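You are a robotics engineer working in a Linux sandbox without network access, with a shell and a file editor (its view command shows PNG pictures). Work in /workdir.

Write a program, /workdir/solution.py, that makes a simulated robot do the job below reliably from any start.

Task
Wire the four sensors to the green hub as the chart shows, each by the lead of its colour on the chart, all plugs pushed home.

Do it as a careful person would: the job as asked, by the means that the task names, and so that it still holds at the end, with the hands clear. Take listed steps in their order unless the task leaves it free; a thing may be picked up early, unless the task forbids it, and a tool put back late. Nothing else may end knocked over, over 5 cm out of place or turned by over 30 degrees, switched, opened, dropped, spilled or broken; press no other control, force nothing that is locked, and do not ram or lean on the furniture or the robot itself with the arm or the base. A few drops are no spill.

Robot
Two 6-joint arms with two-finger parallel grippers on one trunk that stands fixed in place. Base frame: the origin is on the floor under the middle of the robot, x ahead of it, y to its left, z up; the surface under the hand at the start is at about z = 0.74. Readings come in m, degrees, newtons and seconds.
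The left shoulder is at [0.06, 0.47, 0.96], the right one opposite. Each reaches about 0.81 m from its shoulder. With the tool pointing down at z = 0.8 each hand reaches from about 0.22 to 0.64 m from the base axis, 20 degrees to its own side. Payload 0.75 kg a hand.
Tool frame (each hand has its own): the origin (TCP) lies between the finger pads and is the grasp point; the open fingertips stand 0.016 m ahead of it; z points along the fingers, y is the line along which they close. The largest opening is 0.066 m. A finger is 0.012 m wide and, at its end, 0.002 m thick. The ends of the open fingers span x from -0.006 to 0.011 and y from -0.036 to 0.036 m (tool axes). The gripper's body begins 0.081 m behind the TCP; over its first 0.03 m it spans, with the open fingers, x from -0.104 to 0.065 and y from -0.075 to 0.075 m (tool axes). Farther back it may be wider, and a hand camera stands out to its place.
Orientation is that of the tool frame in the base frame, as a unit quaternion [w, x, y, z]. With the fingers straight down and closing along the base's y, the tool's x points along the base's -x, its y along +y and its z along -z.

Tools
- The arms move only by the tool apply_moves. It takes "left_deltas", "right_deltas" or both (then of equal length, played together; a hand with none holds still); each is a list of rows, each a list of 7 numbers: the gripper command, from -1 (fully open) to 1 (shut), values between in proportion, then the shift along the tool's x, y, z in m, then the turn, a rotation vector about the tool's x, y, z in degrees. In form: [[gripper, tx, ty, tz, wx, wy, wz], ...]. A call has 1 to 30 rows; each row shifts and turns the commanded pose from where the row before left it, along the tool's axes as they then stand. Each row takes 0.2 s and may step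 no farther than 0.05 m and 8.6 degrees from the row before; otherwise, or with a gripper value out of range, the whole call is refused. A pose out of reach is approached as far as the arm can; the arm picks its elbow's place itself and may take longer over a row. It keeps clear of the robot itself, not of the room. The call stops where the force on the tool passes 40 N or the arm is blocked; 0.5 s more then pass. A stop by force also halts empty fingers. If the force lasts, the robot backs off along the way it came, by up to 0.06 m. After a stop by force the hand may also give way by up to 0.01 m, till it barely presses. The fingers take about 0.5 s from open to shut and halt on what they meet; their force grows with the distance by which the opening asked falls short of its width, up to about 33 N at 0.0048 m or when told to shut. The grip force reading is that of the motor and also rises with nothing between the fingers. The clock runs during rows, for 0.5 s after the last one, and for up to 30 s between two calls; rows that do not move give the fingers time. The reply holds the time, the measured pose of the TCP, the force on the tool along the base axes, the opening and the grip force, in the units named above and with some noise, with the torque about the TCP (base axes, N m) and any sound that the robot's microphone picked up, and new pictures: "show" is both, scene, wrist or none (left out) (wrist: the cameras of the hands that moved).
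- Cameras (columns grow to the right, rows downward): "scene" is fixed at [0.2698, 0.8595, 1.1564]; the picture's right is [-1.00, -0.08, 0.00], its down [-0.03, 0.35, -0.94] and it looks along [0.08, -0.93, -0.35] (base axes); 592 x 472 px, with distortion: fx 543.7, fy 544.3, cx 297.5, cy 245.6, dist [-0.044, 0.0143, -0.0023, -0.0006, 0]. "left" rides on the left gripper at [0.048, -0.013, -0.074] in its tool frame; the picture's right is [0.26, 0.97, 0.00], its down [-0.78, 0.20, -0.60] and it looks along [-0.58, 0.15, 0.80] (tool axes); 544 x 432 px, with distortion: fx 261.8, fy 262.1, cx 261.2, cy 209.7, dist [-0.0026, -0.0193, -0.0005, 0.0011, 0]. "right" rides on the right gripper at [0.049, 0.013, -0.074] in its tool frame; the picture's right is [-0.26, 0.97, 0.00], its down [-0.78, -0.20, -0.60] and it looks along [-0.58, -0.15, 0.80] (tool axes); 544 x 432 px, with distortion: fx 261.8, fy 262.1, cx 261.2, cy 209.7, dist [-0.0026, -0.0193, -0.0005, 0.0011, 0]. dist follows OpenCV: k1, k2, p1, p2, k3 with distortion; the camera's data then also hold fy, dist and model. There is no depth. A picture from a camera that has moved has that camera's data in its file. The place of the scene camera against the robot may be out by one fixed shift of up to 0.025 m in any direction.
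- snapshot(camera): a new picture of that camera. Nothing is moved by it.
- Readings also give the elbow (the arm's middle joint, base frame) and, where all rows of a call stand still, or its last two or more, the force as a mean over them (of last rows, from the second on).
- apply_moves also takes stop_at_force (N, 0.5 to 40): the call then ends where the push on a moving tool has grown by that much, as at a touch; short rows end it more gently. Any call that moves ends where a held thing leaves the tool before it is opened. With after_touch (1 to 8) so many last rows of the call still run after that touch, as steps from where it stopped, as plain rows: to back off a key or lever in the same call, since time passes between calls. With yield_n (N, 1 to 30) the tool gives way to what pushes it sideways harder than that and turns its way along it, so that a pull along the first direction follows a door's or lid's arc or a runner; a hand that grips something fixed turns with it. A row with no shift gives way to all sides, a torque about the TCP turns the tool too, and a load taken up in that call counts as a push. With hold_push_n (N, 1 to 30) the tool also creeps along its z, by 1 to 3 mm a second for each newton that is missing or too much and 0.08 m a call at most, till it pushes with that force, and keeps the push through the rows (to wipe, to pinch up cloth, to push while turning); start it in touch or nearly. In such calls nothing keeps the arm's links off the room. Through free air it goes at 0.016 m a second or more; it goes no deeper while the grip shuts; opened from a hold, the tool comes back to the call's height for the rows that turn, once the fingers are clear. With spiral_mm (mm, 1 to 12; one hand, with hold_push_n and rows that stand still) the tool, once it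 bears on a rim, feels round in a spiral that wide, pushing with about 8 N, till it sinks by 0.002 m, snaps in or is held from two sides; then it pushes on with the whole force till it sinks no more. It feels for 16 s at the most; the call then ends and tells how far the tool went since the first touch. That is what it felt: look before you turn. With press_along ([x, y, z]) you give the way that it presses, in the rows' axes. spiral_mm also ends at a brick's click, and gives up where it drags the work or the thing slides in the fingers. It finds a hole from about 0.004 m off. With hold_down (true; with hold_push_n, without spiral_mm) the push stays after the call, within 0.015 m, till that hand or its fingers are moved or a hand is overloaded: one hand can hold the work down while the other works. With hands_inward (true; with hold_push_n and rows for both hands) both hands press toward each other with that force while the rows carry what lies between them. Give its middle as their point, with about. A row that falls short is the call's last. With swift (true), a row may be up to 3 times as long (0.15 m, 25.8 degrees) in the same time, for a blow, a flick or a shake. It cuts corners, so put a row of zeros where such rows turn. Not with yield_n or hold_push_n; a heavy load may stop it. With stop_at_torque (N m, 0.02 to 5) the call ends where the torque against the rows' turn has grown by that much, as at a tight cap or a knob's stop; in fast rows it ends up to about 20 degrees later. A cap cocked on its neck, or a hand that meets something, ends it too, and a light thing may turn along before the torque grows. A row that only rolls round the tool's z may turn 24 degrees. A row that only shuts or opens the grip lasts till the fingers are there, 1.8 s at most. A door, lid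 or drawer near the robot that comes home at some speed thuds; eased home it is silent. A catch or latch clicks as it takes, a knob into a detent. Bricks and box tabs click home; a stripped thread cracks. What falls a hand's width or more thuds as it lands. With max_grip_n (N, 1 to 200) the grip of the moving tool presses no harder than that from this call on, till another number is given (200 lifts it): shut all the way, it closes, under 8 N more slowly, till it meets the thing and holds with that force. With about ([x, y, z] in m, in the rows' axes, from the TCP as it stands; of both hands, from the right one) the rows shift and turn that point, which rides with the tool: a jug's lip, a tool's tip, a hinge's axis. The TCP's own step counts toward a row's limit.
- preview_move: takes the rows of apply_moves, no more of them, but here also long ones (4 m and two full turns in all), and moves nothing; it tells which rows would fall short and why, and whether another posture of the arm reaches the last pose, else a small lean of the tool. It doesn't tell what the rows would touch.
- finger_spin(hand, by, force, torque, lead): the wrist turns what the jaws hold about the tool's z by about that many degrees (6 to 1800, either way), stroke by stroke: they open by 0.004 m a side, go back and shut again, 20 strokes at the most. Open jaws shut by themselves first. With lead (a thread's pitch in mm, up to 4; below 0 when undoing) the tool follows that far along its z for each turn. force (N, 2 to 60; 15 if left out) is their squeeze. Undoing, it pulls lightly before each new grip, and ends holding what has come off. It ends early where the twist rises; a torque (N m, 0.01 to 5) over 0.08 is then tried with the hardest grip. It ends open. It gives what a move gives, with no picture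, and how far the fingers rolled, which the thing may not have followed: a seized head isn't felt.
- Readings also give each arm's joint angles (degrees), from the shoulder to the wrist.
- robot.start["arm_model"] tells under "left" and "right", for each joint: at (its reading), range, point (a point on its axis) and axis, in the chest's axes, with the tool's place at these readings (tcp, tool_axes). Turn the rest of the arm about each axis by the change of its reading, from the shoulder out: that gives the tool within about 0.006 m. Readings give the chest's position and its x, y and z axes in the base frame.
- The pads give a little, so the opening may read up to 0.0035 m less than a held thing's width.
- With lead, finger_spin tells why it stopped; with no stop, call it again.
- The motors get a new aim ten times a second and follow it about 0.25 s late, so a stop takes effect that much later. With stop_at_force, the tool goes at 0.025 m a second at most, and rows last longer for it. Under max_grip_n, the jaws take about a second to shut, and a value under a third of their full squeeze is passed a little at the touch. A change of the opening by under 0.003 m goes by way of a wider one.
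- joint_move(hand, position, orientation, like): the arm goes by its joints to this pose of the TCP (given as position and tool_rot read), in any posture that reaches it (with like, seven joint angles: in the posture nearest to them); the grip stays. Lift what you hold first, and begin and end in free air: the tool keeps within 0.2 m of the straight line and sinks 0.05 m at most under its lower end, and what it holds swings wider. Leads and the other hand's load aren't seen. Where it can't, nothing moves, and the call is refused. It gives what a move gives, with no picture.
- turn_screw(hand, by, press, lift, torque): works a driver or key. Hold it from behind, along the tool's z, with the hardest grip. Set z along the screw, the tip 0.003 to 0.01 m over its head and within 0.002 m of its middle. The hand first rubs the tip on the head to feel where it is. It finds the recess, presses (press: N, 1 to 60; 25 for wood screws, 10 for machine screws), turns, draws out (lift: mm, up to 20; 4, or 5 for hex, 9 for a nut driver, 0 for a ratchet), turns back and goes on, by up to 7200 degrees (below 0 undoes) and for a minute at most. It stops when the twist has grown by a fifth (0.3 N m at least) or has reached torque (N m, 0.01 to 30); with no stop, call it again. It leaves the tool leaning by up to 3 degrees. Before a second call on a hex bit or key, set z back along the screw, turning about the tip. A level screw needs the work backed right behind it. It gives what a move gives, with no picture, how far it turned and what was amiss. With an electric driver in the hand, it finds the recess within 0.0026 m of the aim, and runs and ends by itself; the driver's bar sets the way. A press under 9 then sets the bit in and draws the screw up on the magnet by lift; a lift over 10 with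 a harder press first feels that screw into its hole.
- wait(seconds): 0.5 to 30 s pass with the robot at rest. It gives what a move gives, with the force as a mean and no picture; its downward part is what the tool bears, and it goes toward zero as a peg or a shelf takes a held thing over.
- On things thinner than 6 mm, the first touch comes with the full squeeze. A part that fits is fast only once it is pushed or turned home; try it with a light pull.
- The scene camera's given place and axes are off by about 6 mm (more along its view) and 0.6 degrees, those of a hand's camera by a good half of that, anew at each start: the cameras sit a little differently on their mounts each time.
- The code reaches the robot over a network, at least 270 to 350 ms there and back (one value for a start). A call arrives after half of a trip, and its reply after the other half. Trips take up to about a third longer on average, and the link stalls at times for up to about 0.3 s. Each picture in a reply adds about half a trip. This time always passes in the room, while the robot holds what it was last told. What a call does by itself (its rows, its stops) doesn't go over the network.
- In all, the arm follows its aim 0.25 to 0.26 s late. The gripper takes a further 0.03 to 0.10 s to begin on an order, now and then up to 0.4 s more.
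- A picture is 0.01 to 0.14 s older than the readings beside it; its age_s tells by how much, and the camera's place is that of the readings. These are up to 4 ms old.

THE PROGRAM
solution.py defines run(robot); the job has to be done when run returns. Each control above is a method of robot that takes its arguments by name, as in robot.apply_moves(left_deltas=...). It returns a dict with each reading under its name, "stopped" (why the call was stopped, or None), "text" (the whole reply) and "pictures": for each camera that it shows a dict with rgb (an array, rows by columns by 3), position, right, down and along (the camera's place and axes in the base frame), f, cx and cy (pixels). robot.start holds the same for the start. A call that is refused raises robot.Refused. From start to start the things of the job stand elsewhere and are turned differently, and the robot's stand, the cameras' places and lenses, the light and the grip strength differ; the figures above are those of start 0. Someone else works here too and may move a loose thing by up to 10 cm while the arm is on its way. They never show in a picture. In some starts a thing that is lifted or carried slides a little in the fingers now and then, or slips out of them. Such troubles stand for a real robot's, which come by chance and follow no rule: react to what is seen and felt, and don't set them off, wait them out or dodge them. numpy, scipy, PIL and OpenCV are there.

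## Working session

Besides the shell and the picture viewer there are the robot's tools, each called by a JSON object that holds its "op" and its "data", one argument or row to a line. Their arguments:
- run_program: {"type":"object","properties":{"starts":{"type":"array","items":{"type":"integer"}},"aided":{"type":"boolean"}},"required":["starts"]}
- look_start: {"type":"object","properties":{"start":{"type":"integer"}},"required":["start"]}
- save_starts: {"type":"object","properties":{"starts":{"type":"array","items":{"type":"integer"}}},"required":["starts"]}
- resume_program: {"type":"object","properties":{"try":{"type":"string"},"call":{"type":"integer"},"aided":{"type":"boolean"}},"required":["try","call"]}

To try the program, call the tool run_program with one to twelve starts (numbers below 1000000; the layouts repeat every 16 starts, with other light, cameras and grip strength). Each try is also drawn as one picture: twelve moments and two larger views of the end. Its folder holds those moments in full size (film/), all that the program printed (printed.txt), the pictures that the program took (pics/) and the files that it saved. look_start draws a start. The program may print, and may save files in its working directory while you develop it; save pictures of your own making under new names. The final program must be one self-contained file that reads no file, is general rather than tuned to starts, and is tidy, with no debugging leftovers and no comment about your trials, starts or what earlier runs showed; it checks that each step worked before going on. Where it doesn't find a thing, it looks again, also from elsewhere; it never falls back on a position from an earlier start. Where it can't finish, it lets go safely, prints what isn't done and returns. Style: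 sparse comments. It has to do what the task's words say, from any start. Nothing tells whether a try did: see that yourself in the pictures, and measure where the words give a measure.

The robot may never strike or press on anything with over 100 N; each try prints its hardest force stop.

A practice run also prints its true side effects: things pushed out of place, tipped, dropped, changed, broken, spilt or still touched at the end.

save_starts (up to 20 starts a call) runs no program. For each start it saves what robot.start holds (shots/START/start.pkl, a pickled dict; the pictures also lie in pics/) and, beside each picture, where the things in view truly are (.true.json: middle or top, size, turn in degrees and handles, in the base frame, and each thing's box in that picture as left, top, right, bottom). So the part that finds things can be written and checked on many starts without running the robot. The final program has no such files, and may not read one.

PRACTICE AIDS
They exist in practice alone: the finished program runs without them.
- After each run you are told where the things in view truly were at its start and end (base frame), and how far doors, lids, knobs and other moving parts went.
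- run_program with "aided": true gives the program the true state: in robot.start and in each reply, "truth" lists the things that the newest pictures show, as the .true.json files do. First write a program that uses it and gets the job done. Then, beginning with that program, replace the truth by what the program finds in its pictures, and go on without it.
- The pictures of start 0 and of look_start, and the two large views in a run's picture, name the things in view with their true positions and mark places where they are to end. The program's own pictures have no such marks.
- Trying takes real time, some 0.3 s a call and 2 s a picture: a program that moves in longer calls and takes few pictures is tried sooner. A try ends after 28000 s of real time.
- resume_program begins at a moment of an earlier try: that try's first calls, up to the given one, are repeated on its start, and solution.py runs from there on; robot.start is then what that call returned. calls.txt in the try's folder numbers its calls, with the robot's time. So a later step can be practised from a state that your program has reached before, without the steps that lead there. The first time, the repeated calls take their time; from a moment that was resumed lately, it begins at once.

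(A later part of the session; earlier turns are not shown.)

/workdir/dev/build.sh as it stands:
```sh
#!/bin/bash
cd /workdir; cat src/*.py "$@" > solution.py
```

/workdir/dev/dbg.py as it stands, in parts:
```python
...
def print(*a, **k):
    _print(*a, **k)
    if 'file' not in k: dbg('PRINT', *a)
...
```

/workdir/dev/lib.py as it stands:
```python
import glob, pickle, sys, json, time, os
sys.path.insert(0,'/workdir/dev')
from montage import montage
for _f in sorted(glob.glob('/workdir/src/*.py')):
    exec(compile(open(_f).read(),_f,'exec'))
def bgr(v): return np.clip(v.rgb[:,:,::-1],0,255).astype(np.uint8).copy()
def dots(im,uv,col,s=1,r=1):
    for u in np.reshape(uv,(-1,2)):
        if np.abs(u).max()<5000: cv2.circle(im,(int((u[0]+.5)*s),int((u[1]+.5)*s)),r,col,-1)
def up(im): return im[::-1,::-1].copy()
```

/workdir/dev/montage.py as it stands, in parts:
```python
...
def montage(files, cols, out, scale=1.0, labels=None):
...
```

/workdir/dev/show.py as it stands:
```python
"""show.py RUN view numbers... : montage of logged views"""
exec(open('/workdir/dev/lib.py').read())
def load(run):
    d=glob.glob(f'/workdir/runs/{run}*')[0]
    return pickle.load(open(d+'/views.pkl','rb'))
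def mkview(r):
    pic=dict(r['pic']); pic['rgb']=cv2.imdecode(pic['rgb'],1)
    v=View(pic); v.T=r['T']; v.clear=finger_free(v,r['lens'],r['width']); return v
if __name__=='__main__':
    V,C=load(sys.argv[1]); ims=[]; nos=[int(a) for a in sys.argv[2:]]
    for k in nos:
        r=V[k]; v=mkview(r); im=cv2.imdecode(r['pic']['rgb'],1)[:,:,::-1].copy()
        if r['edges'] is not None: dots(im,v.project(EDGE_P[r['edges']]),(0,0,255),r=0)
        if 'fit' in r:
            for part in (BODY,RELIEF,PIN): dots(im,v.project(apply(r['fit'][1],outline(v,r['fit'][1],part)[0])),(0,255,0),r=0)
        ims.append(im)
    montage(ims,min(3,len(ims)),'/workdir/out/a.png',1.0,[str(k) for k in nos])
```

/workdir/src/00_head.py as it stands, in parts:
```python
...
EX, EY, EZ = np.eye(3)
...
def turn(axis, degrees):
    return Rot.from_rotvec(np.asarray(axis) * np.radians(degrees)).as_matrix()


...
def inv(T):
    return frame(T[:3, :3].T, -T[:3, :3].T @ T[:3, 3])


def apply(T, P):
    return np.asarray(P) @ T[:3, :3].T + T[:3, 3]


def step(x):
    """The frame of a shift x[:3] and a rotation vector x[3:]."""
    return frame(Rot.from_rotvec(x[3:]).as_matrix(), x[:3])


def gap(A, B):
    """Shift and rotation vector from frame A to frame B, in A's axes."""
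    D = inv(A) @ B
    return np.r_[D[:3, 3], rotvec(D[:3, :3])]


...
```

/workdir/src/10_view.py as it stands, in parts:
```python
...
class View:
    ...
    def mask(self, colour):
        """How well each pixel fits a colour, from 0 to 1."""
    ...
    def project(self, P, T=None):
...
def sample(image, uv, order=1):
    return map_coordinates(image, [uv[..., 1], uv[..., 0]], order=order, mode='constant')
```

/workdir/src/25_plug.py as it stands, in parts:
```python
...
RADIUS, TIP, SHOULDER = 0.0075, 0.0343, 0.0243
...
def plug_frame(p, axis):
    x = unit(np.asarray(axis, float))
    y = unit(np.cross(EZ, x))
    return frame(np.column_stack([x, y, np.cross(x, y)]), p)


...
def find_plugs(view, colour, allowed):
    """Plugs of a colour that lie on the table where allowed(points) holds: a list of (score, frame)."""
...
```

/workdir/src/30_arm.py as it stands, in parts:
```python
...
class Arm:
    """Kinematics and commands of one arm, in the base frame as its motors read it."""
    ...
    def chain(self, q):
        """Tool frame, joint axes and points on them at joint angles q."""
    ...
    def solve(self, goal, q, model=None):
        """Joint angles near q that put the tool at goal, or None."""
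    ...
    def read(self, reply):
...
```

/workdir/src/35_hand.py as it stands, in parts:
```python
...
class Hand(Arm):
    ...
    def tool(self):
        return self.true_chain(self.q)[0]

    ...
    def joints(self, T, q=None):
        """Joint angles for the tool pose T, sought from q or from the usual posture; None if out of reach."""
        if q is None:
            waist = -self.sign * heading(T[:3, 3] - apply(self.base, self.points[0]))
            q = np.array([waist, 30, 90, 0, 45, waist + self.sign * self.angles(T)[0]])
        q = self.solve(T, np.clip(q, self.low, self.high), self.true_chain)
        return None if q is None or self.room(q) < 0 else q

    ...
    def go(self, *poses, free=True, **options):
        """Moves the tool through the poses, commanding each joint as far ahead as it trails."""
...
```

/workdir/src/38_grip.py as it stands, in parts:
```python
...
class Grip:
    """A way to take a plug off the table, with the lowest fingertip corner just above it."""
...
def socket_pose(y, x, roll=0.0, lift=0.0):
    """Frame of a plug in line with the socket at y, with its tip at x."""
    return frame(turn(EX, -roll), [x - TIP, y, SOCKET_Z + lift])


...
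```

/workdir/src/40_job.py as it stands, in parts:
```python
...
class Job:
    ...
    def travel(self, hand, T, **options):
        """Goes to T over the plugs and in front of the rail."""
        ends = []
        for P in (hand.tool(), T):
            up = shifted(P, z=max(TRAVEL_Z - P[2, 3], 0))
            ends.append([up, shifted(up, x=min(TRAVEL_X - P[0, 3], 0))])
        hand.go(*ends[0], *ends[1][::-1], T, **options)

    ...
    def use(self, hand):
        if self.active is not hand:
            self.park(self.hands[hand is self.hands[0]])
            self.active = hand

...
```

View /workdir/out/a.png

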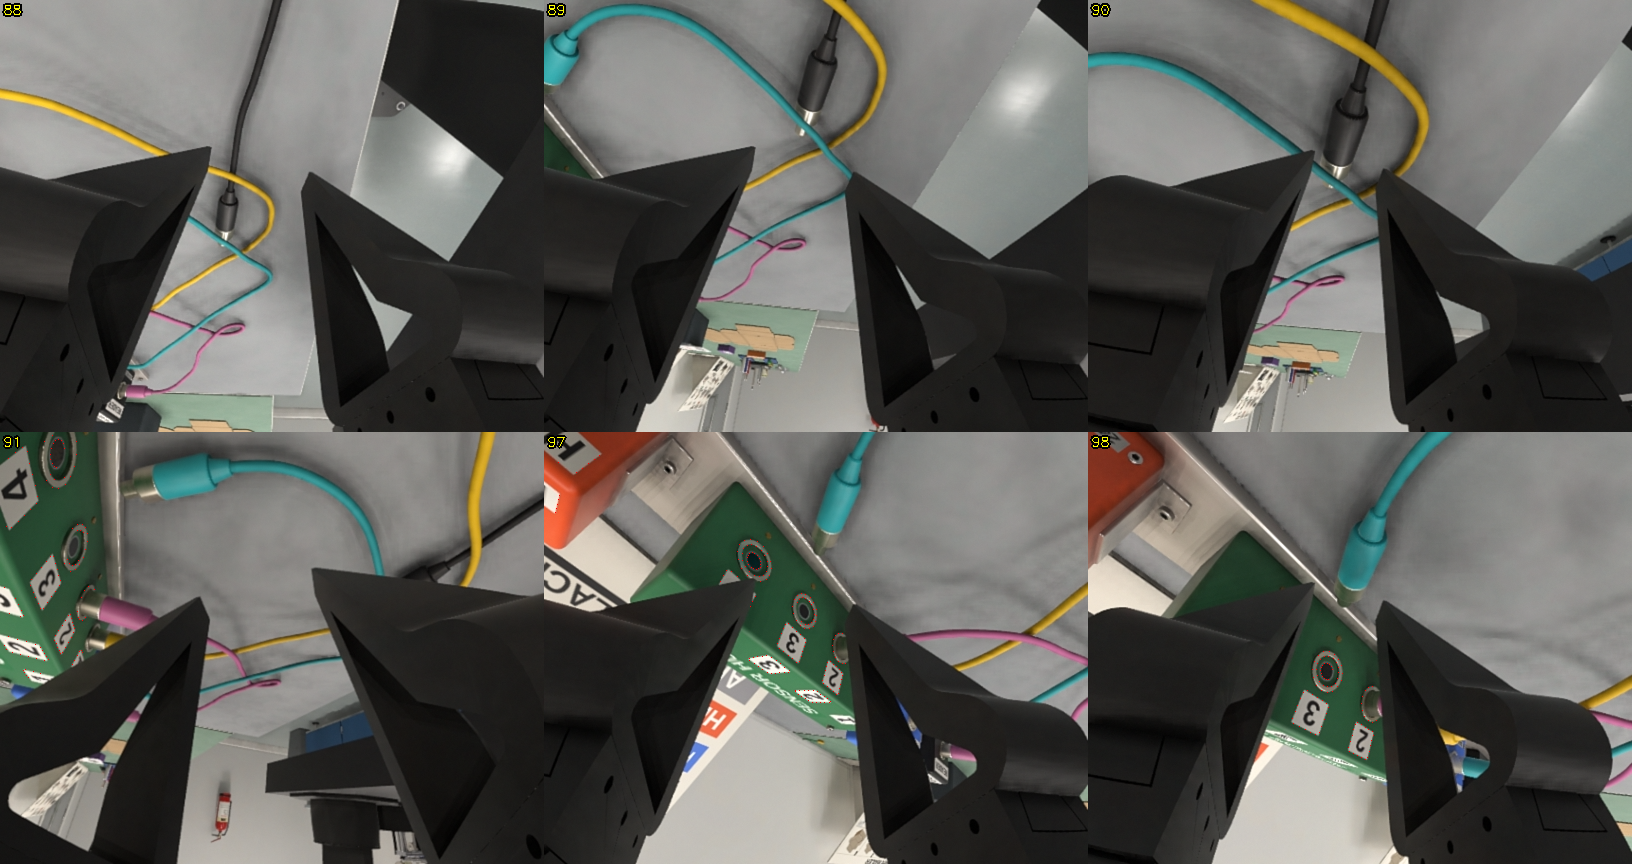

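```bash
cd /workdir && cat > dev/lag.py <<'EOF'
exec(open('/workdir/dev/show.py').read().split("if __name__")[0])
np.set_printoptions(precision=2,suppress=True,linewidth=190,sign=' ')
class R: pass
def replay(run):
    V,C=load(run); s=int(glob.glob(f'/workdir/runs/{run}*')[0].split('start')[-1])
    r=R(); r.start=pickle.load(open(f'/workdir/shots/{s%16}/start.pkl','rb'))
    arms={k:Arm(r,k) for k in('left','right')}; out=[]
    for i,(n,kw,rep) in enumerate(C):
        side='left' if 'left_deltas' in kw else 'right'; a=arms[side]
        T=a.chain(a.cmd)[0]; q=a.cmd; path=[q]
        for row in kw[side+'_deltas']:
            T=T@step(np.r_[row[1:4],np.radians(row[4:])]); q=a.solve(T,q); path.append(q)
        q0=a.q; a.read(rep); a.cmd=q if not rep['stopped'] else a.q.copy()
        out.append(dict(i=i+1,side=side,path=np.array(path),q0=q0,q=a.q,F=a.force,tq=np.array(rep[side+'_ft_torque']),w=a.width,stopped=rep['stopped'],arm=a,t=rep['time']))
    return out
if __name__=='__main__':
    for o in replay(sys.argv[1]):
        if int(sys.argv[2])<=o['i']<=int(sys.argv[3]):
            print(o['i'],o['side'][0],len(o['path'])-1,'q',o['q'].round(0).astype(int),'dq',o['q']-o['q0'],'lag',o['path'][-1]-o['q'])
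EOF
python3 dev/lag.py 008 103 165
```

```text
103 l 5 q [ 47  37  99  14  26 -33] dq [-0.21  1.45  0.62  0.5  -1.77 -0.48] lag [-0.03  0.53  0.63  0.03 -0.98 -0.34]
104 l 4 q [ 47  37  99  14  27 -33] dq [-0.06 -0.01 -0.11 -0.2   0.15 -0.13] lag [ 0.03  0.54  0.74  0.23 -1.13 -0.2 ]
105 l 7 q [ 47  31  98  11  33 -30] dq [ 0.06 -6.16 -0.92 -3.31  6.32  3.86] lag [ 0.27 -1.98  0.27  0.44 -0.35 -0.42]
106 l 18 q [55 54 62 -1 32 60] dq [  7.98  22.96 -35.66 -11.57  -0.69  89.32] lag [ 0.4  -0.13  1.   -0.24 -1.44  0.52]
107 l 6 q [54 56 57 -1 34 60] dq [-0.78  1.81 -5.32 -0.56  1.77 -0.05] lag [-0.11 -0.62  1.59  0.28 -1.57 -0.38]
108 l 5 q [ 53  57  55   1  35  57] dq [-1.36  1.07 -1.98  2.49  0.8  -2.26] lag [-0.04 -0.08  0.45  0.42 -0.66 -0.39]
109 l 5 q [ 52  58  53   0  36  57] dq [-0.39  1.33 -2.2  -1.1   0.88 -0.04] lag [ 0.01 -0.29  0.88 -0.05 -0.83 -0.57]
110 l 4 q [ 52  59  50   1  38  56] dq [-0.42  1.01 -2.67  1.2   2.08 -1.03] lag [-0.11 -0.3   1.09  0.83 -1.33 -1.1 ]
111 l 7 q [ 53  56  57   1  34  58] dq [ 1.41 -2.89  6.55 -0.64 -3.65  1.4 ] lag [ 0.38 -3.16  2.11 -0.05 -1.42 -0.14]
112 l 6 q [ 53  57  55   0  35  58] dq [-0.27  0.79 -2.05 -0.9   0.57 -0.03] lag [-0.05 -0.39  1.06  0.15 -0.97 -0.15]
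113 l 5 q [ 52  58  53   1  35  56] dq [-0.88  0.71 -1.5   0.77  0.54 -1.61] lag [ 0.25 -0.18  0.84 -0.62 -0.99  0.4 ]
114 l 5 q [ 52  59  51   1  36  58] dq [-0.01  1.15 -2.   -0.03  1.31  1.45] lag [ 0.04 -0.13  0.69  0.03 -1.01  0.02]
115 l 6 q [54 56 58 -1 33 59] dq [ 1.43 -3.11  7.08 -1.47 -3.71  0.96] lag [ 0.45 -2.69  1.2  -0.39 -1.04  0.31]
116 l 6 q [ 53  57  55   0  35  58] dq [-0.39  1.01 -3.3   0.53  1.92 -0.64] lag [-0.09 -0.21  0.83  0.27 -1.06 -0.35]
117 l 5 q [52 58 53 -1 35 58] dq [-0.75  0.96 -1.5  -0.74  0.18 -0.27] lag [ 0.01 -0.22  0.92  0.18 -1.03 -0.33]
118 l 5 q [ 52  59  51   0  36  57] dq [-0.23  1.14 -2.19  1.4   1.41 -0.54] lag [-0.25 -0.24  0.77  1.03 -1.   -1.04]
119 l 6 q [53 56 58 -1 33 59] dq [ 1.29 -3.13  6.62 -1.12 -3.    2.03] lag [ 0.29 -2.81  1.58  0.45 -1.52 -0.51]
120 l 6 q [ 53  57  55   1  34  57] dq [-0.6   1.03 -2.55  1.51  0.74 -2.19] lag [ 0.05 -0.27  0.74 -0.04 -0.78 -0.4 ]
121 l 5 q [52 57 54 -1 35 58] dq [-0.4   0.77 -1.4  -1.91  0.54  0.96] lag [ 0.13 -0.09  0.51 -0.23 -0.81  0.18]
122 l 4 q [ 52  59  52   0  36  56] dq [-0.34  1.36 -2.28  1.26  1.1  -1.52] lag [ 0.01 -0.22  0.6   0.48 -0.69 -0.37]
123 l 2 q [ 52  59  50   1  37  55] dq [-0.54  0.54 -1.54  1.44  1.35 -1.31] lag [-0.04 -0.28  0.91  0.5  -1.05 -0.42]
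124 l 2 q [ 51  60  49   2  38  55] dq [-0.29  0.65 -1.18  0.11  0.78 -0.22] lag [-0.45 -0.29  0.67  0.37 -1.27 -0.62]
125 l 3 q [ 51  60  48   2  38  54] dq [-0.2   0.47 -1.06  0.29  0.66 -0.36] lag [-1.12 -0.23  0.44 -0.1  -1.52 -0.6 ]
126 l 3 q [ 51  61  47   2  39  54] dq [-0.32  0.6  -1.17  0.32  0.48 -0.38] lag [-1.78 -0.49  0.64 -0.78 -1.83 -0.46]
127 l 3 q [ 51  62  45   2  40  54] dq [-0.18  0.81 -1.58  0.11  0.87 -0.45] lag [-2.64 -0.81  0.97 -1.24 -2.39 -0.31]
128 l 2 q [ 51  62  45   3  39  53] dq [-0.05 -0.02  0.28  0.32 -0.42 -0.37] lag [-0.35 -0.21  0.17 -0.08 -0.37 -0.01]
129 l 4 q [ 50  62  46   2  39  53] dq [-0.2  -0.07  0.45 -0.15 -0.7  -0.  ] lag [-0.15 -0.15 -0.28  0.07  0.33 -0.01]
130 l 7 q [ 50  54  56   3  36  53] dq [-0.02 -8.    9.84  0.46 -2.71 -0.27] lag [-0.05 -1.45  0.17  0.19 -0.2  -0.36]
131 l 7 q [54 45 67 -1 32 59] dq [ 3.62 -8.73 11.31 -3.76 -4.45  6.04] lag [-0.03 -1.32 -0.34  0.69  0.7  -0.61]
132 l 30 q [  43   10  107    6   43   41] dq [-10.67 -34.84  40.23   6.94  11.88 -18.39] lag [ 0.08 -0.7  -0.16 -0.52  0.78  0.23]
133 l 29 q [ 22 -18 124   1  71  21] dq [-21.53 -28.19  17.01  -4.61  27.69 -19.88] lag [ 0.7   0.39 -0.66 -1.21  0.86  1.13]
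134 r 26 q [ 50  54  49   9  74 -77] dq [  27.88   71.6   -73.68    9.59    1.55 -102.43] lag [ 0.25  1.   -1.26 -0.08  0.53 -0.1 ]
135 r 6 q [ 50  58  49   9  70 -78] dq [ 0.18  3.91 -0.01 -0.   -4.01 -0.83] lag [ 0.13  0.71  0.52  0.4  -0.58 -0.15]
136 r 5 q [ 50  59  50  10  68 -78] dq [-0.28  1.12  0.92  0.71 -2.21 -0.43] lag [ 0.04  0.51  0.68  0.27 -0.38  0.01]
137 r 5 q [ 50  60  51   9  66 -78] dq [ 0.25  0.77  0.61 -0.37 -1.14 -0.22] lag [ 0.3   0.74  0.24 -0.11 -0.22  0.16]
138 r 4 q [ 50  60  51   9  66 -78] dq [-0.01 -0.07  0.16  0.01 -0.09 -0.03] lag [ 0.31  0.81  0.08 -0.11 -0.13  0.19]
139 r 7 q [ 50  56  50   9  72 -77] dq [ 0.07 -4.12 -0.9   0.13  5.49  1.5 ] lag [ 0.25 -1.99 -0.9   0.11  0.29  0.53]
140 r 28 q [63 55 57 -9 63 70] dq [ 12.64  -1.02   7.06 -18.59  -8.66 146.63] lag [ 0.19  0.54  0.46 -0.06 -0.33  0.02]
141 r 6 q [63 56 58 -8 61 69] dq [-0.27  1.14  1.36  0.7  -2.24 -0.81] lag [ 0.1   1.06 -0.38  0.38  0.24 -0.24]
142 r 4 q [63 56 58 -8 61 69] dq [-0.07  0.25 -0.27  0.32  0.25 -0.23] lag [ 0.17  0.81 -0.11  0.06 -0.   -0.  ]
143 r 7 q [63 53 59 -8 64 68] dq [ 0.37 -2.95  0.99  0.37  2.92 -0.56] lag [ 0.18 -2.27  0.07  0.42  0.05 -0.25]
144 r 6 q [63 49 58 -7 69 67] dq [ 0.03 -3.49 -1.09  0.56  4.52 -1.07] lag [ 0.16 -1.81 -0.71  0.32  0.44 -0.32]
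145 r 30 q [ 49   8 109  -3  59  53] dq [-14.46 -41.96  51.42   3.79  -9.74 -14.41] lag [-0.06 -0.71 -0.21  0.2   0.66 -0.39]
146 r 24 q [ 22 -18 123   0  73  25] dq [-26.65 -25.09  13.2    3.51  13.6  -27.99] lag [ 0.78 -0.92  0.47 -0.57  0.18  0.95]
147 l 16 q [ 63  40  78 -20  60  92] dq [ 41.6   58.12 -46.65 -21.83 -11.1   71.51] lag [ 0.16  1.26 -1.1   0.35  0.79 -0.15]
148 l 6 q [ 64  44  78 -22  55  95] dq [ 0.31  3.99  0.91 -1.2  -4.8   2.7 ] lag [ 0.02  1.43 -0.83  0.69  0.36 -0.65]
149 l 5 q [ 63  46  77 -22  54  95] dq [-0.32  1.75 -1.03 -0.02 -0.99 -0.04] lag [-0.08  1.26 -0.8   0.33  0.06 -0.25]
150 l 5 q [ 63  47  78 -22  52  96] dq [ 0.11  1.09  0.94 -0.57 -1.87  0.94] lag [ 0.3   1.37 -0.38  0.54  0.38 -0.34]
151 l 4 q [ 64  47  79 -23  52  96] dq [ 0.07 -0.01  0.14 -0.34 -0.1   0.45] lag [ 0.23  1.37 -0.52  0.88  0.48 -0.79]
152 l 7 q [ 64  42  77 -20  58  93] dq [ 0.02 -5.24 -1.32  2.52  6.03 -3.61] lag [ 0.2  -1.18 -0.63  0.42  0.48 -0.51]
153 l 13 q [ 35  26 110 -17  29  49] dq [-29.03 -15.47  33.14   2.66 -29.73 -44.  ] lag [ 0.32  1.24 -0.15 -1.11  0.64  1.  ]
154 l 5 q [ 34  28 106 -15  32  46] dq [-0.57  2.1  -4.52  2.19  3.16 -2.94] lag [-0.16  1.06 -0.77 -0.55  0.85 -0.25]
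155 l 5 q [ 32  29 104 -14  32  43] dq [-1.48  1.07 -1.89  1.11  0.6  -2.46] lag [-0.12  1.25 -1.3  -0.75  1.33 -0.07]
156 l 5 q [ 32  31 101 -13  33  42] dq [-0.63  1.22 -2.52  0.63  1.06 -1.41] lag [ 0.09  1.01 -0.96 -1.06  1.22  0.46]
157 l 4 q [ 32  31 101 -13  34  42] dq [-0.14  0.26 -0.72  0.22  0.43 -0.38] lag [-0.02  1.2  -1.24 -0.67  1.51  0.32]
158 l 6 q [ 33  28 105 -15  32  46] dq [ 1.69 -2.81  4.78 -2.25 -1.67  3.96] lag [ 0.09 -0.79 -0.46 -0.41  0.62  0.1 ]
159 l 6 q [ 32  30 103 -13  33  42] dq [-1.17  1.73 -2.31  2.81  0.72 -3.47] lag [ 0.11  1.24 -1.1  -1.38  1.07  0.93]
160 l 4 q [ 32  31 101 -14  34  43] dq [-0.36  0.75 -1.77 -1.16  1.13  0.48] lag [ 0.24  1.13 -0.89 -1.11  0.91  1.03]
161 l 4 q [ 32  31 101 -13  34  42] dq [-0.    0.49 -0.8   0.84 -0.07 -0.54] lag [ 0.01  1.14 -1.03 -0.8   1.32  0.08]
162 l 6 q [ 33  28 105 -15  32  45] dq [ 1.54 -2.78  4.76 -1.92 -1.68  3.07] lag [ 0.21 -1.05 -0.08 -1.19  0.57  0.8 ]
163 l 6 q [ 32  30 103 -14  33  43] dq [-1.01  1.54 -2.3   1.32  1.21 -2.31] lag [ 0.07  1.12 -0.8  -1.11  0.71  0.96]
164 l 4 q [ 32  30 102 -14  34  43] dq [-0.41  0.62 -1.22 -0.31  0.22  0.35] lag [ 0.16  1.07 -0.89 -1.47  0.8   1.23]
165 l 4 q [ 32  31 101 -13  34  42] dq [-0.13  0.67 -1.32  0.56  0.61 -0.65] lag [-0.04  1.05 -1.02 -0.77  0.98  0.07]
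```

```bash
cd /workdir && cat > /tmp/main.py <<'EOF'

np.set_printoptions(precision=1, suppress=True, linewidth=170)
def run(robot):
    j = Job(robot); h = j.hands[0]; j.use(h)
    held = Grip(18, 0).held
    def raw(q, n, hold, prof=None):
        A, B = h.chain(h.cmd)[0], h.chain(q)[0]; d = gap(A, B)
        w = np.ones(n)/n if prof is None else np.array(prof)/np.sum(prof)
        T, rows = A, []
        for t in np.cumsum(w):
            U = A @ step(d*t); e = gap(T, U); T = U
            rows.append([-1.0, *map(float, e[:3]), *map(float, np.degrees(e[3:]))])
        h.read(robot.apply_moves(left_deltas=rows + [[-1.0,0,0,0,0,0,0]]*hold)); h.cmd = q
    for y, roll in ((-0.13, 26), (0.155, 0)):
        at = lambda x: socket_pose(y, x, roll, 0.01) @ inv(held)
        for n, hold, dx in ((1, 0, 0.002), (2, 1, 0.004), (2, 4, 0.004), (5, 1, 0.004), (12, 1, 0.004), (3, 0, 0.001)):
            j.travel(h, at(-0.075)); h.go(at(-0.06)); h.go(at(-0.052))
            off = h.bias + h.way*h.SLACK; E = []; Q = []
            for k in range(1, 9):
                T = at(-0.052 + dx*k); q = h.joints(T, h.q); raw(q + off, n, hold)
                E.append((apply(h.tool() @ held, TIP*EX) - apply(T @ held, TIP*EX))*1e3); Q.append(h.q - q)
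            E = np.array(E); print(y, n, hold, dx, 'sd', E.std(0), 'q sd', np.std(Q, 0)*100, 'y', E[:,1], 'z', E[:,2])
EOF
dev/build.sh /tmp/main.py; python3 - <<'EOF'
import pickle
for s in range(0,16,3):
    st=pickle.load(open(f'/workdir/shots/{s}/start.pkl','rb')); print(s,st['left_tool_rot'],st['right_tool_rot'],st['left_position'],st['right_position'])
V,C=pickle.load(open('/workdir/runs/008_start0/views.pkl','rb'))
print([c[2]['stopped'] for c in C if c[2]['stopped']])
EOF
```

```text
0 [-0.003, 0.0, 1.0, 0.004] [-0.003, 0.0, 1.0, -0.005] [0.2958, 0.1957, 1.1111] [0.3428, -0.0854, 0.9803]
3 [-0.004, 0.0, 1.0, 0.006] [-0.004, 0.0, 1.0, -0.004] [0.3475, 0.0677, 1.0079] [0.3638, -0.2067, 1.0481]
6 [-0.003, 0.001, 1.0, 0.005] [-0.003, -0.001, 1.0, -0.004] [0.3373, 0.109, 1.0392] [0.3646, -0.2052, 1.0477]
9 [-0.004, 0.001, 1.0, 0.004] [-0.003, -0.001, 1.0, -0.005] [0.3561, 0.2203, 1.0681] [0.2688, -0.1094, 1.0843]
12 [-0.003, 0.001, 1.0, 0.004] [-0.003, -0.001, 1.0, -0.005] [0.3377, 0.1071, 1.0467] [0.324, -0.1428, 1.0108]
15 [-0.003, 0.001, 1.0, 0.003] [-0.004, -0.001, 1.0, -0.005] [0.3166, 0.1586, 1.054] [0.4167, -0.2229, 1.0031]
['stopped in row 3 (left hand): the force on the tool passed its limit at 40 N (the readings are from after the stop); the commanded pose is now the measured one']
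```

{"op": "run_program", "data": {
  "starts": [0],
  "aided": true
}}

```text
start 0: the program ran to its end; ended at 265 s after 134 calls; force stops 0; side effects: none; picture: runs/009_start0/film.png
truly, at the start (base frame, m): pink lead middle [0.291, 0.34, 0.743]; pink plug middle [0.3, 0.204, 0.748], turned -167.0 degrees; pink plug middle [0.346, 0.216, 0.748], turned 26.0 degrees; teal lead middle [0.475, -0.114, 0.743]; teal plug middle [0.409, -0.006, 0.748], turned -143.0 degrees; teal plug middle [0.447, 0.023, 0.748], turned 38.0 degrees; yellow lead middle [0.375, 0.243, 0.743]; yellow plug middle [0.384, 0.107, 0.748], turned 16.0 degrees; yellow plug middle [0.43, 0.118, 0.748], turned 15.0 degrees; black lead middle [0.263, -0.176, 0.742]; black plug middle [0.305, -0.046, 0.747], turned -28.0 degrees; black plug middle [0.347, -0.069, 0.747], turned -28.0 degrees; trial cell middle [0.399, -0.454, 0.756], turned -90.0 degrees; wiring chart middle [0.748, -0.023, 0.873], turned -96.0 degrees
truly, at the end (base frame, m): pink lead middle [0.291, 0.34, 0.743]; pink plug middle [0.3, 0.204, 0.748], turned -167.0 degrees; pink plug middle [0.346, 0.216, 0.748], turned 26.0 degrees; teal lead middle [0.475, -0.114, 0.743]; teal plug middle [0.409, -0.006, 0.748], turned -143.0 degrees; teal plug middle [0.447, 0.023, 0.748], turned 38.0 degrees; yellow lead middle [0.375, 0.243, 0.743]; yellow plug middle [0.384, 0.107, 0.748], turned 16.0 degrees; yellow plug middle [0.43, 0.118, 0.748], turned 15.0 degrees; black lead middle [0.263, -0.176, 0.742]; black plug middle [0.305, -0.046, 0.747], turned -28.0 degrees; black plug middle [0.347, -0.069, 0.747], turned -28.0 degrees; trial cell middle [0.399, -0.454, 0.756], turned -90.0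 degrees; trial cell middle [0.399, -0.496, 0.756], turned -90.0 degrees; round lot divider middle [0.399, -0.538, 0.756], turned -90.0 degrees; sliding gripper head middle [0.555, -0.468, 0.828], slid to 0.0 (shut 0.0, open 0.149)
truly, parts that move: sliding gripper head slides from 0 (shut) to 149 (open) mm: 0 at the start, 0 to 0 on the way, 0 at the end
-0.13 1 0 0.002 sd [0.5 0.4 0.6] q sd [ 6.7 14.5 22.4 19.1 13.6 17.8] y [1.2 1.3 1.2 1.8 1.2 1.8 1.2 0.5] z [ 0.9 -0.1 -0.2 -0.5  0.1 -0.6 -1.3 -0.5]
-0.13 2 1 0.004 sd [0.2 0.5 0.6] q sd [ 5.9 10.  19.4 13.3 12.2 19.3] y [ 0.1  0.2 -0.2 -0.6 -0.3 -0.3 -0.4 -1.5] z [-0.4  0.7  1.5  1.2  0.8  0.5  0.4  1. ]
-0.13 2 4 0.004 sd [0.4 0.3 0.6] q sd [ 4.4  8.6 14.2  4.8 10.5  6. ] y [ 0.3  0.4  0.1  0.6  0.5  0.4  0.5 -0.5] z [-1.1 -1.  -0.6 -1.4 -0.4 -0.4  0.   0.5]
-0.13 5 1 0.004 sd [0.4 0.7 0.7] q sd [ 4.3 15.2 24.8  6.3 13.  12.2] y [-0.7  0.4  0.6  1.5  0.7  1.6  0.7  0.8] z [-0.7 -0.5 -0.  -0.7  1.   0.6  0.6  1.3]
-0.13 12 1 0.004 sd [0.7 0.4 0.3] q sd [ 5.4 15.3 28.6  6.4 15.2  7.8] y [-1.2 -1.1 -0.7 -1.5 -1.4 -1.3 -2.2 -0.9] z [0.7 1.1 1.  0.8 1.7 1.  1.1 1.4]
-0.13 3 0 0.001 sd [0.3 0.4 0.5] q sd [ 4.8 11.9 15.6 12.5  5.8 13.8] y [ 0.   0.2 -0.9 -1.  -0.7 -0.5 -0.1 -0.5] z [ 0.5  0.5 -0.5 -0.4 -0.5 -0.1  0.6  0.2]
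0.155 1 0 0.002 sd [0.3 0.4 0.5] q sd [6.  6.2 6.7 6.8 8.2 6.8] y [-0.4  0.1 -0.4  0.6  0.  -0.1 -0.2 -0.8] z [-1.2 -0.6  0.1  0.1 -0.2 -0.3  0.1  0.5]
0.155 2 1 0.004 sd [0.4 0.5 0.6] q sd [ 7.4  8.5 11.3 11.9  9.1 19.2] y [ 1.1  0.1 -0.5  0.  -0.3 -0.6 -0.3 -0.4] z [ 0.6  1.2  1.7  1.   0.9  0.7  0.8 -0.5]
0.155 2 4 0.004 sd [0.6 0.4 0.6] q sd [ 6.1 11.5 11.8  5.6  6.3  9.2] y [-1.8 -0.9 -1.2 -1.3 -1.  -1.  -1.  -2. ] z [-0.6 -0.2 -0.8 -1.  -0.6 -1.3 -2.3 -1.2]
0.155 5 1 0.004 sd [0.9 0.4 0.5] q sd [ 6.3 14.2 21.6  8.  11.  13.7] y [-0.5 -0.8 -1.7 -0.9 -1.1 -0.5 -1.3 -1.1] z [-0.7 -0.3 -0.8 -0.4 -0.4  0.  -0.4 -1.9]
0.155 12 1 0.004 sd [0.8 0.6 0.8] q sd [ 6.4  8.9 22.4 10.4 15.8 16.4] y [-1.6 -2.2 -2.1 -1.5 -0.9 -1.  -0.4 -1.1] z [-0.3  1.1  0.3 -0.5 -1.1 -0.  -1.6 -1.1]
0.155 3 0 0.001 sd [0.5 0.4 0.6] q sd [ 5.9 12.9 12.2  9.2  3.3 14. ] y [-1.1 -1.2 -1.9 -1.9 -2.1 -2.3 -1.5 -1.9] z [-0.1 -0.4 -1.1 -1.  -0.7  0.   0.4  0.7]
```

```bash
cd /workdir && cat > /tmp/t.py <<'EOF'
exec(open('/workdir/dev/show.py').read().split("if __name__")[0])
np.set_printoptions(precision=1,suppress=True,linewidth=190)
V,C=load('008'); ims=[]
blk=[k for k,r in enumerate(V) if r.get('fit',('',))[0]=='black']
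for k in (88,89,90,blk[0]-1,blk[1],blk[-6]-1):
    v=mkview(V[k]); f=find_plugs(v,'black',lambda P:P[:,0]<-.01); print(k,v.light,[(round(s,2),T[:3,3]*1e3) for s,T in f])
    im=bgr(v); im[...,2]=np.maximum(im[...,2],v.mask('black')*v.clear*255); ims.append(im)
montage(ims,3,'out/a.png')
EOF
python3 /tmp/t.py
```

```text
88 159.0 [(np.float64(1.69), array([-180.8,  -53.7,    7.4]))]
89 142.0 [(np.float64(1.88), array([-180.6,  -52.8,    7.2]))]
90 138.0 []
38 119.0 [(np.float64(1.96), array([-177.6, -164.7,    6.8]))]
40 122.0 [(np.float64(1.24), array([ -67.4, -259.4,    7.6])), (np.float64(1.24), array([ -33.3, -256. ,    7.6]))]
107 134.0 [(np.float64(1.92), array([-178.4,  -52.7,    7.3]))]
```

View /workdir/out/a.png

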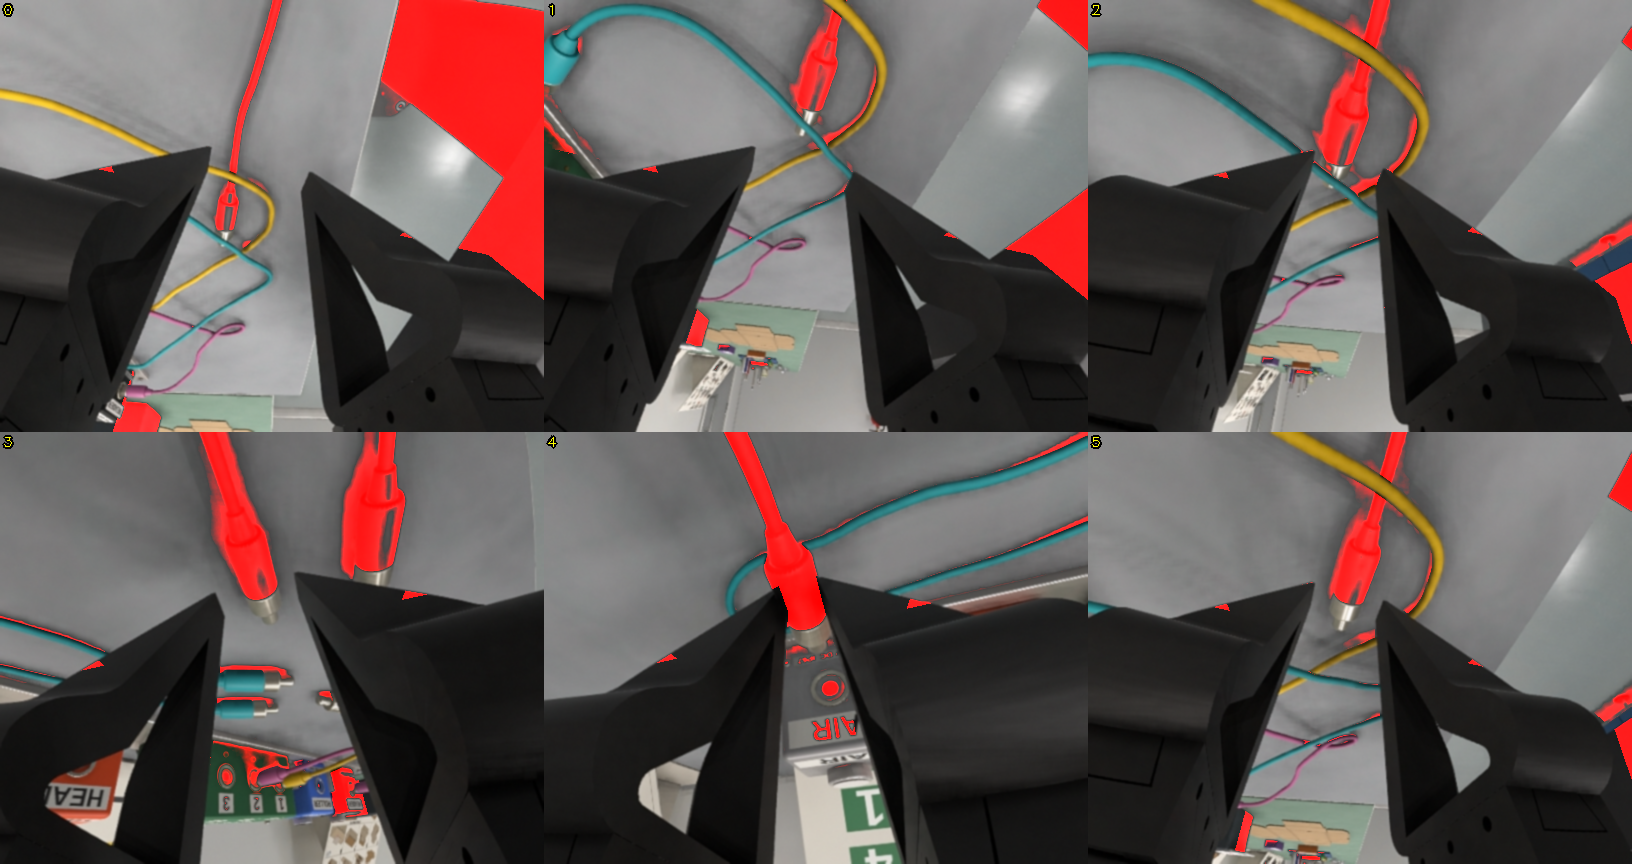

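```bash
cd /workdir && cat > /tmp/t.py <<'EOF'
exec(open('/workdir/dev/show.py').read().split("if __name__")[0])
np.set_printoptions(precision=0,suppress=True,linewidth=220)
V,C=load('008')
for k in (88,89,90,38,107):
    v=mkview(V[k]); T={38:plug_frame([-.1776,-.1647,.0072],turn(EZ,62)[:,0]),107:plug_frame([-.1784,-.0527,.0073],turn(EZ,78)[:,0])}.get(k,plug_frame([-.1806,-.0528,.0073],turn(EZ,78)[:,0]))
    for x in (-0.005,0.005):
        print(k,v.light,sample(v.hi,v.project(apply(T,[(x,y,0) for y in np.arange(-0.018,0.0181,0.001)]))))
EOF
python3 /tmp/t.py
```

```text
88 159.0 [134. 133. 133. 133. 131. 128. 120. 112. 104.  98.  86.  61.  46.  47.  52.  60.  73.  85.  94. 101. 102.  92.  79.  63.  50.  65.  98. 113. 115. 117. 121. 125. 127. 128. 130. 131. 132.]
88 159.0 [137. 132. 126. 120. 115. 110. 104.  97.  89.  82.  74.  56.  45.  45.  49.  56.  68.  84.  98. 108. 109.  96.  78.  62.  54.  69. 100. 113. 116. 118. 121. 124. 128. 130. 132. 137. 139.]
89 142.0 [117. 112. 109. 106. 103.  98.  93.  86.  76.  67.  59.  42.  38.  39.  43.  48.  57.  68.  72.  70.  70.  69.  66.  55.  43.  45.  87. 100. 103. 106. 110. 115. 116. 116. 116. 116. 116.]
89 142.0 [101.  94.  91.  88.  84.  80.  77.  76.  71.  69.  63.  39.  33.  37.  40.  45.  52.  60.  68.  76.  81.  76.  69.  57.  44.  50.  85.  95.  99. 104. 109. 114. 117. 117. 117. 117. 117.]
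90 138.0 [105. 106. 105.  98.  92.  90.  87.  81.  71.  58.  52.  39.  35.  37.  40.  44.  49.  54.  59.  63.  72.  71.  68.  60.  43.  43.  88.  97. 100. 103. 106. 106. 106. 105. 105. 107. 106.]
90 138.0 [109. 103.  98.  93.  86.  76.  71.  68.  61.  55.  51.  38.  32.  35.  38.  41.  47.  57.  68.  78.  86.  82.  69.  56.  45.  51.  93.  99. 101. 103. 106. 110. 111. 110. 111. 111. 111.]
38 119.0 [110. 108. 102.  98.  96.  95.  91.  84.  74.  63.  54.  35.  30.  31.  34.  36.  38.  39.  38.  38.  41.  43.  41.  34.  28.  33.  67.  73.  80.  86.  89.  91.  92.  96. 101. 101. 102.]
38 119.0 [112. 109. 104. 104. 102. 101.  98.  87.  79.  73.  63.  41.  33.  32.  34.  36.  41.  49.  56.  63.  63.  57.  45.  37.  34.  46.  75.  79.  84.  88.  92.  94.  94.  96.  99. 101. 102.]
107 134.0 [108. 106. 104. 100.  96.  92.  88.  83.  79.  67.  60.  41.  32.  34.  36.  40.  44.  51.  53.  48.  47.  50.  55.  53.  43.  37.  71.  92.  96.  99. 103. 105. 106. 107. 108. 109. 112.]
107 134.0 [112. 109. 103.  98.  93.  88.  83.  80.  69.  61.  53.  37.  33.  34.  37.  39.  43.  49.  54.  61.  67.  67.  62.  52.  40.  49.  90.  94.  95.  97. 100. 103. 103. 104. 104. 105. 108.]
```

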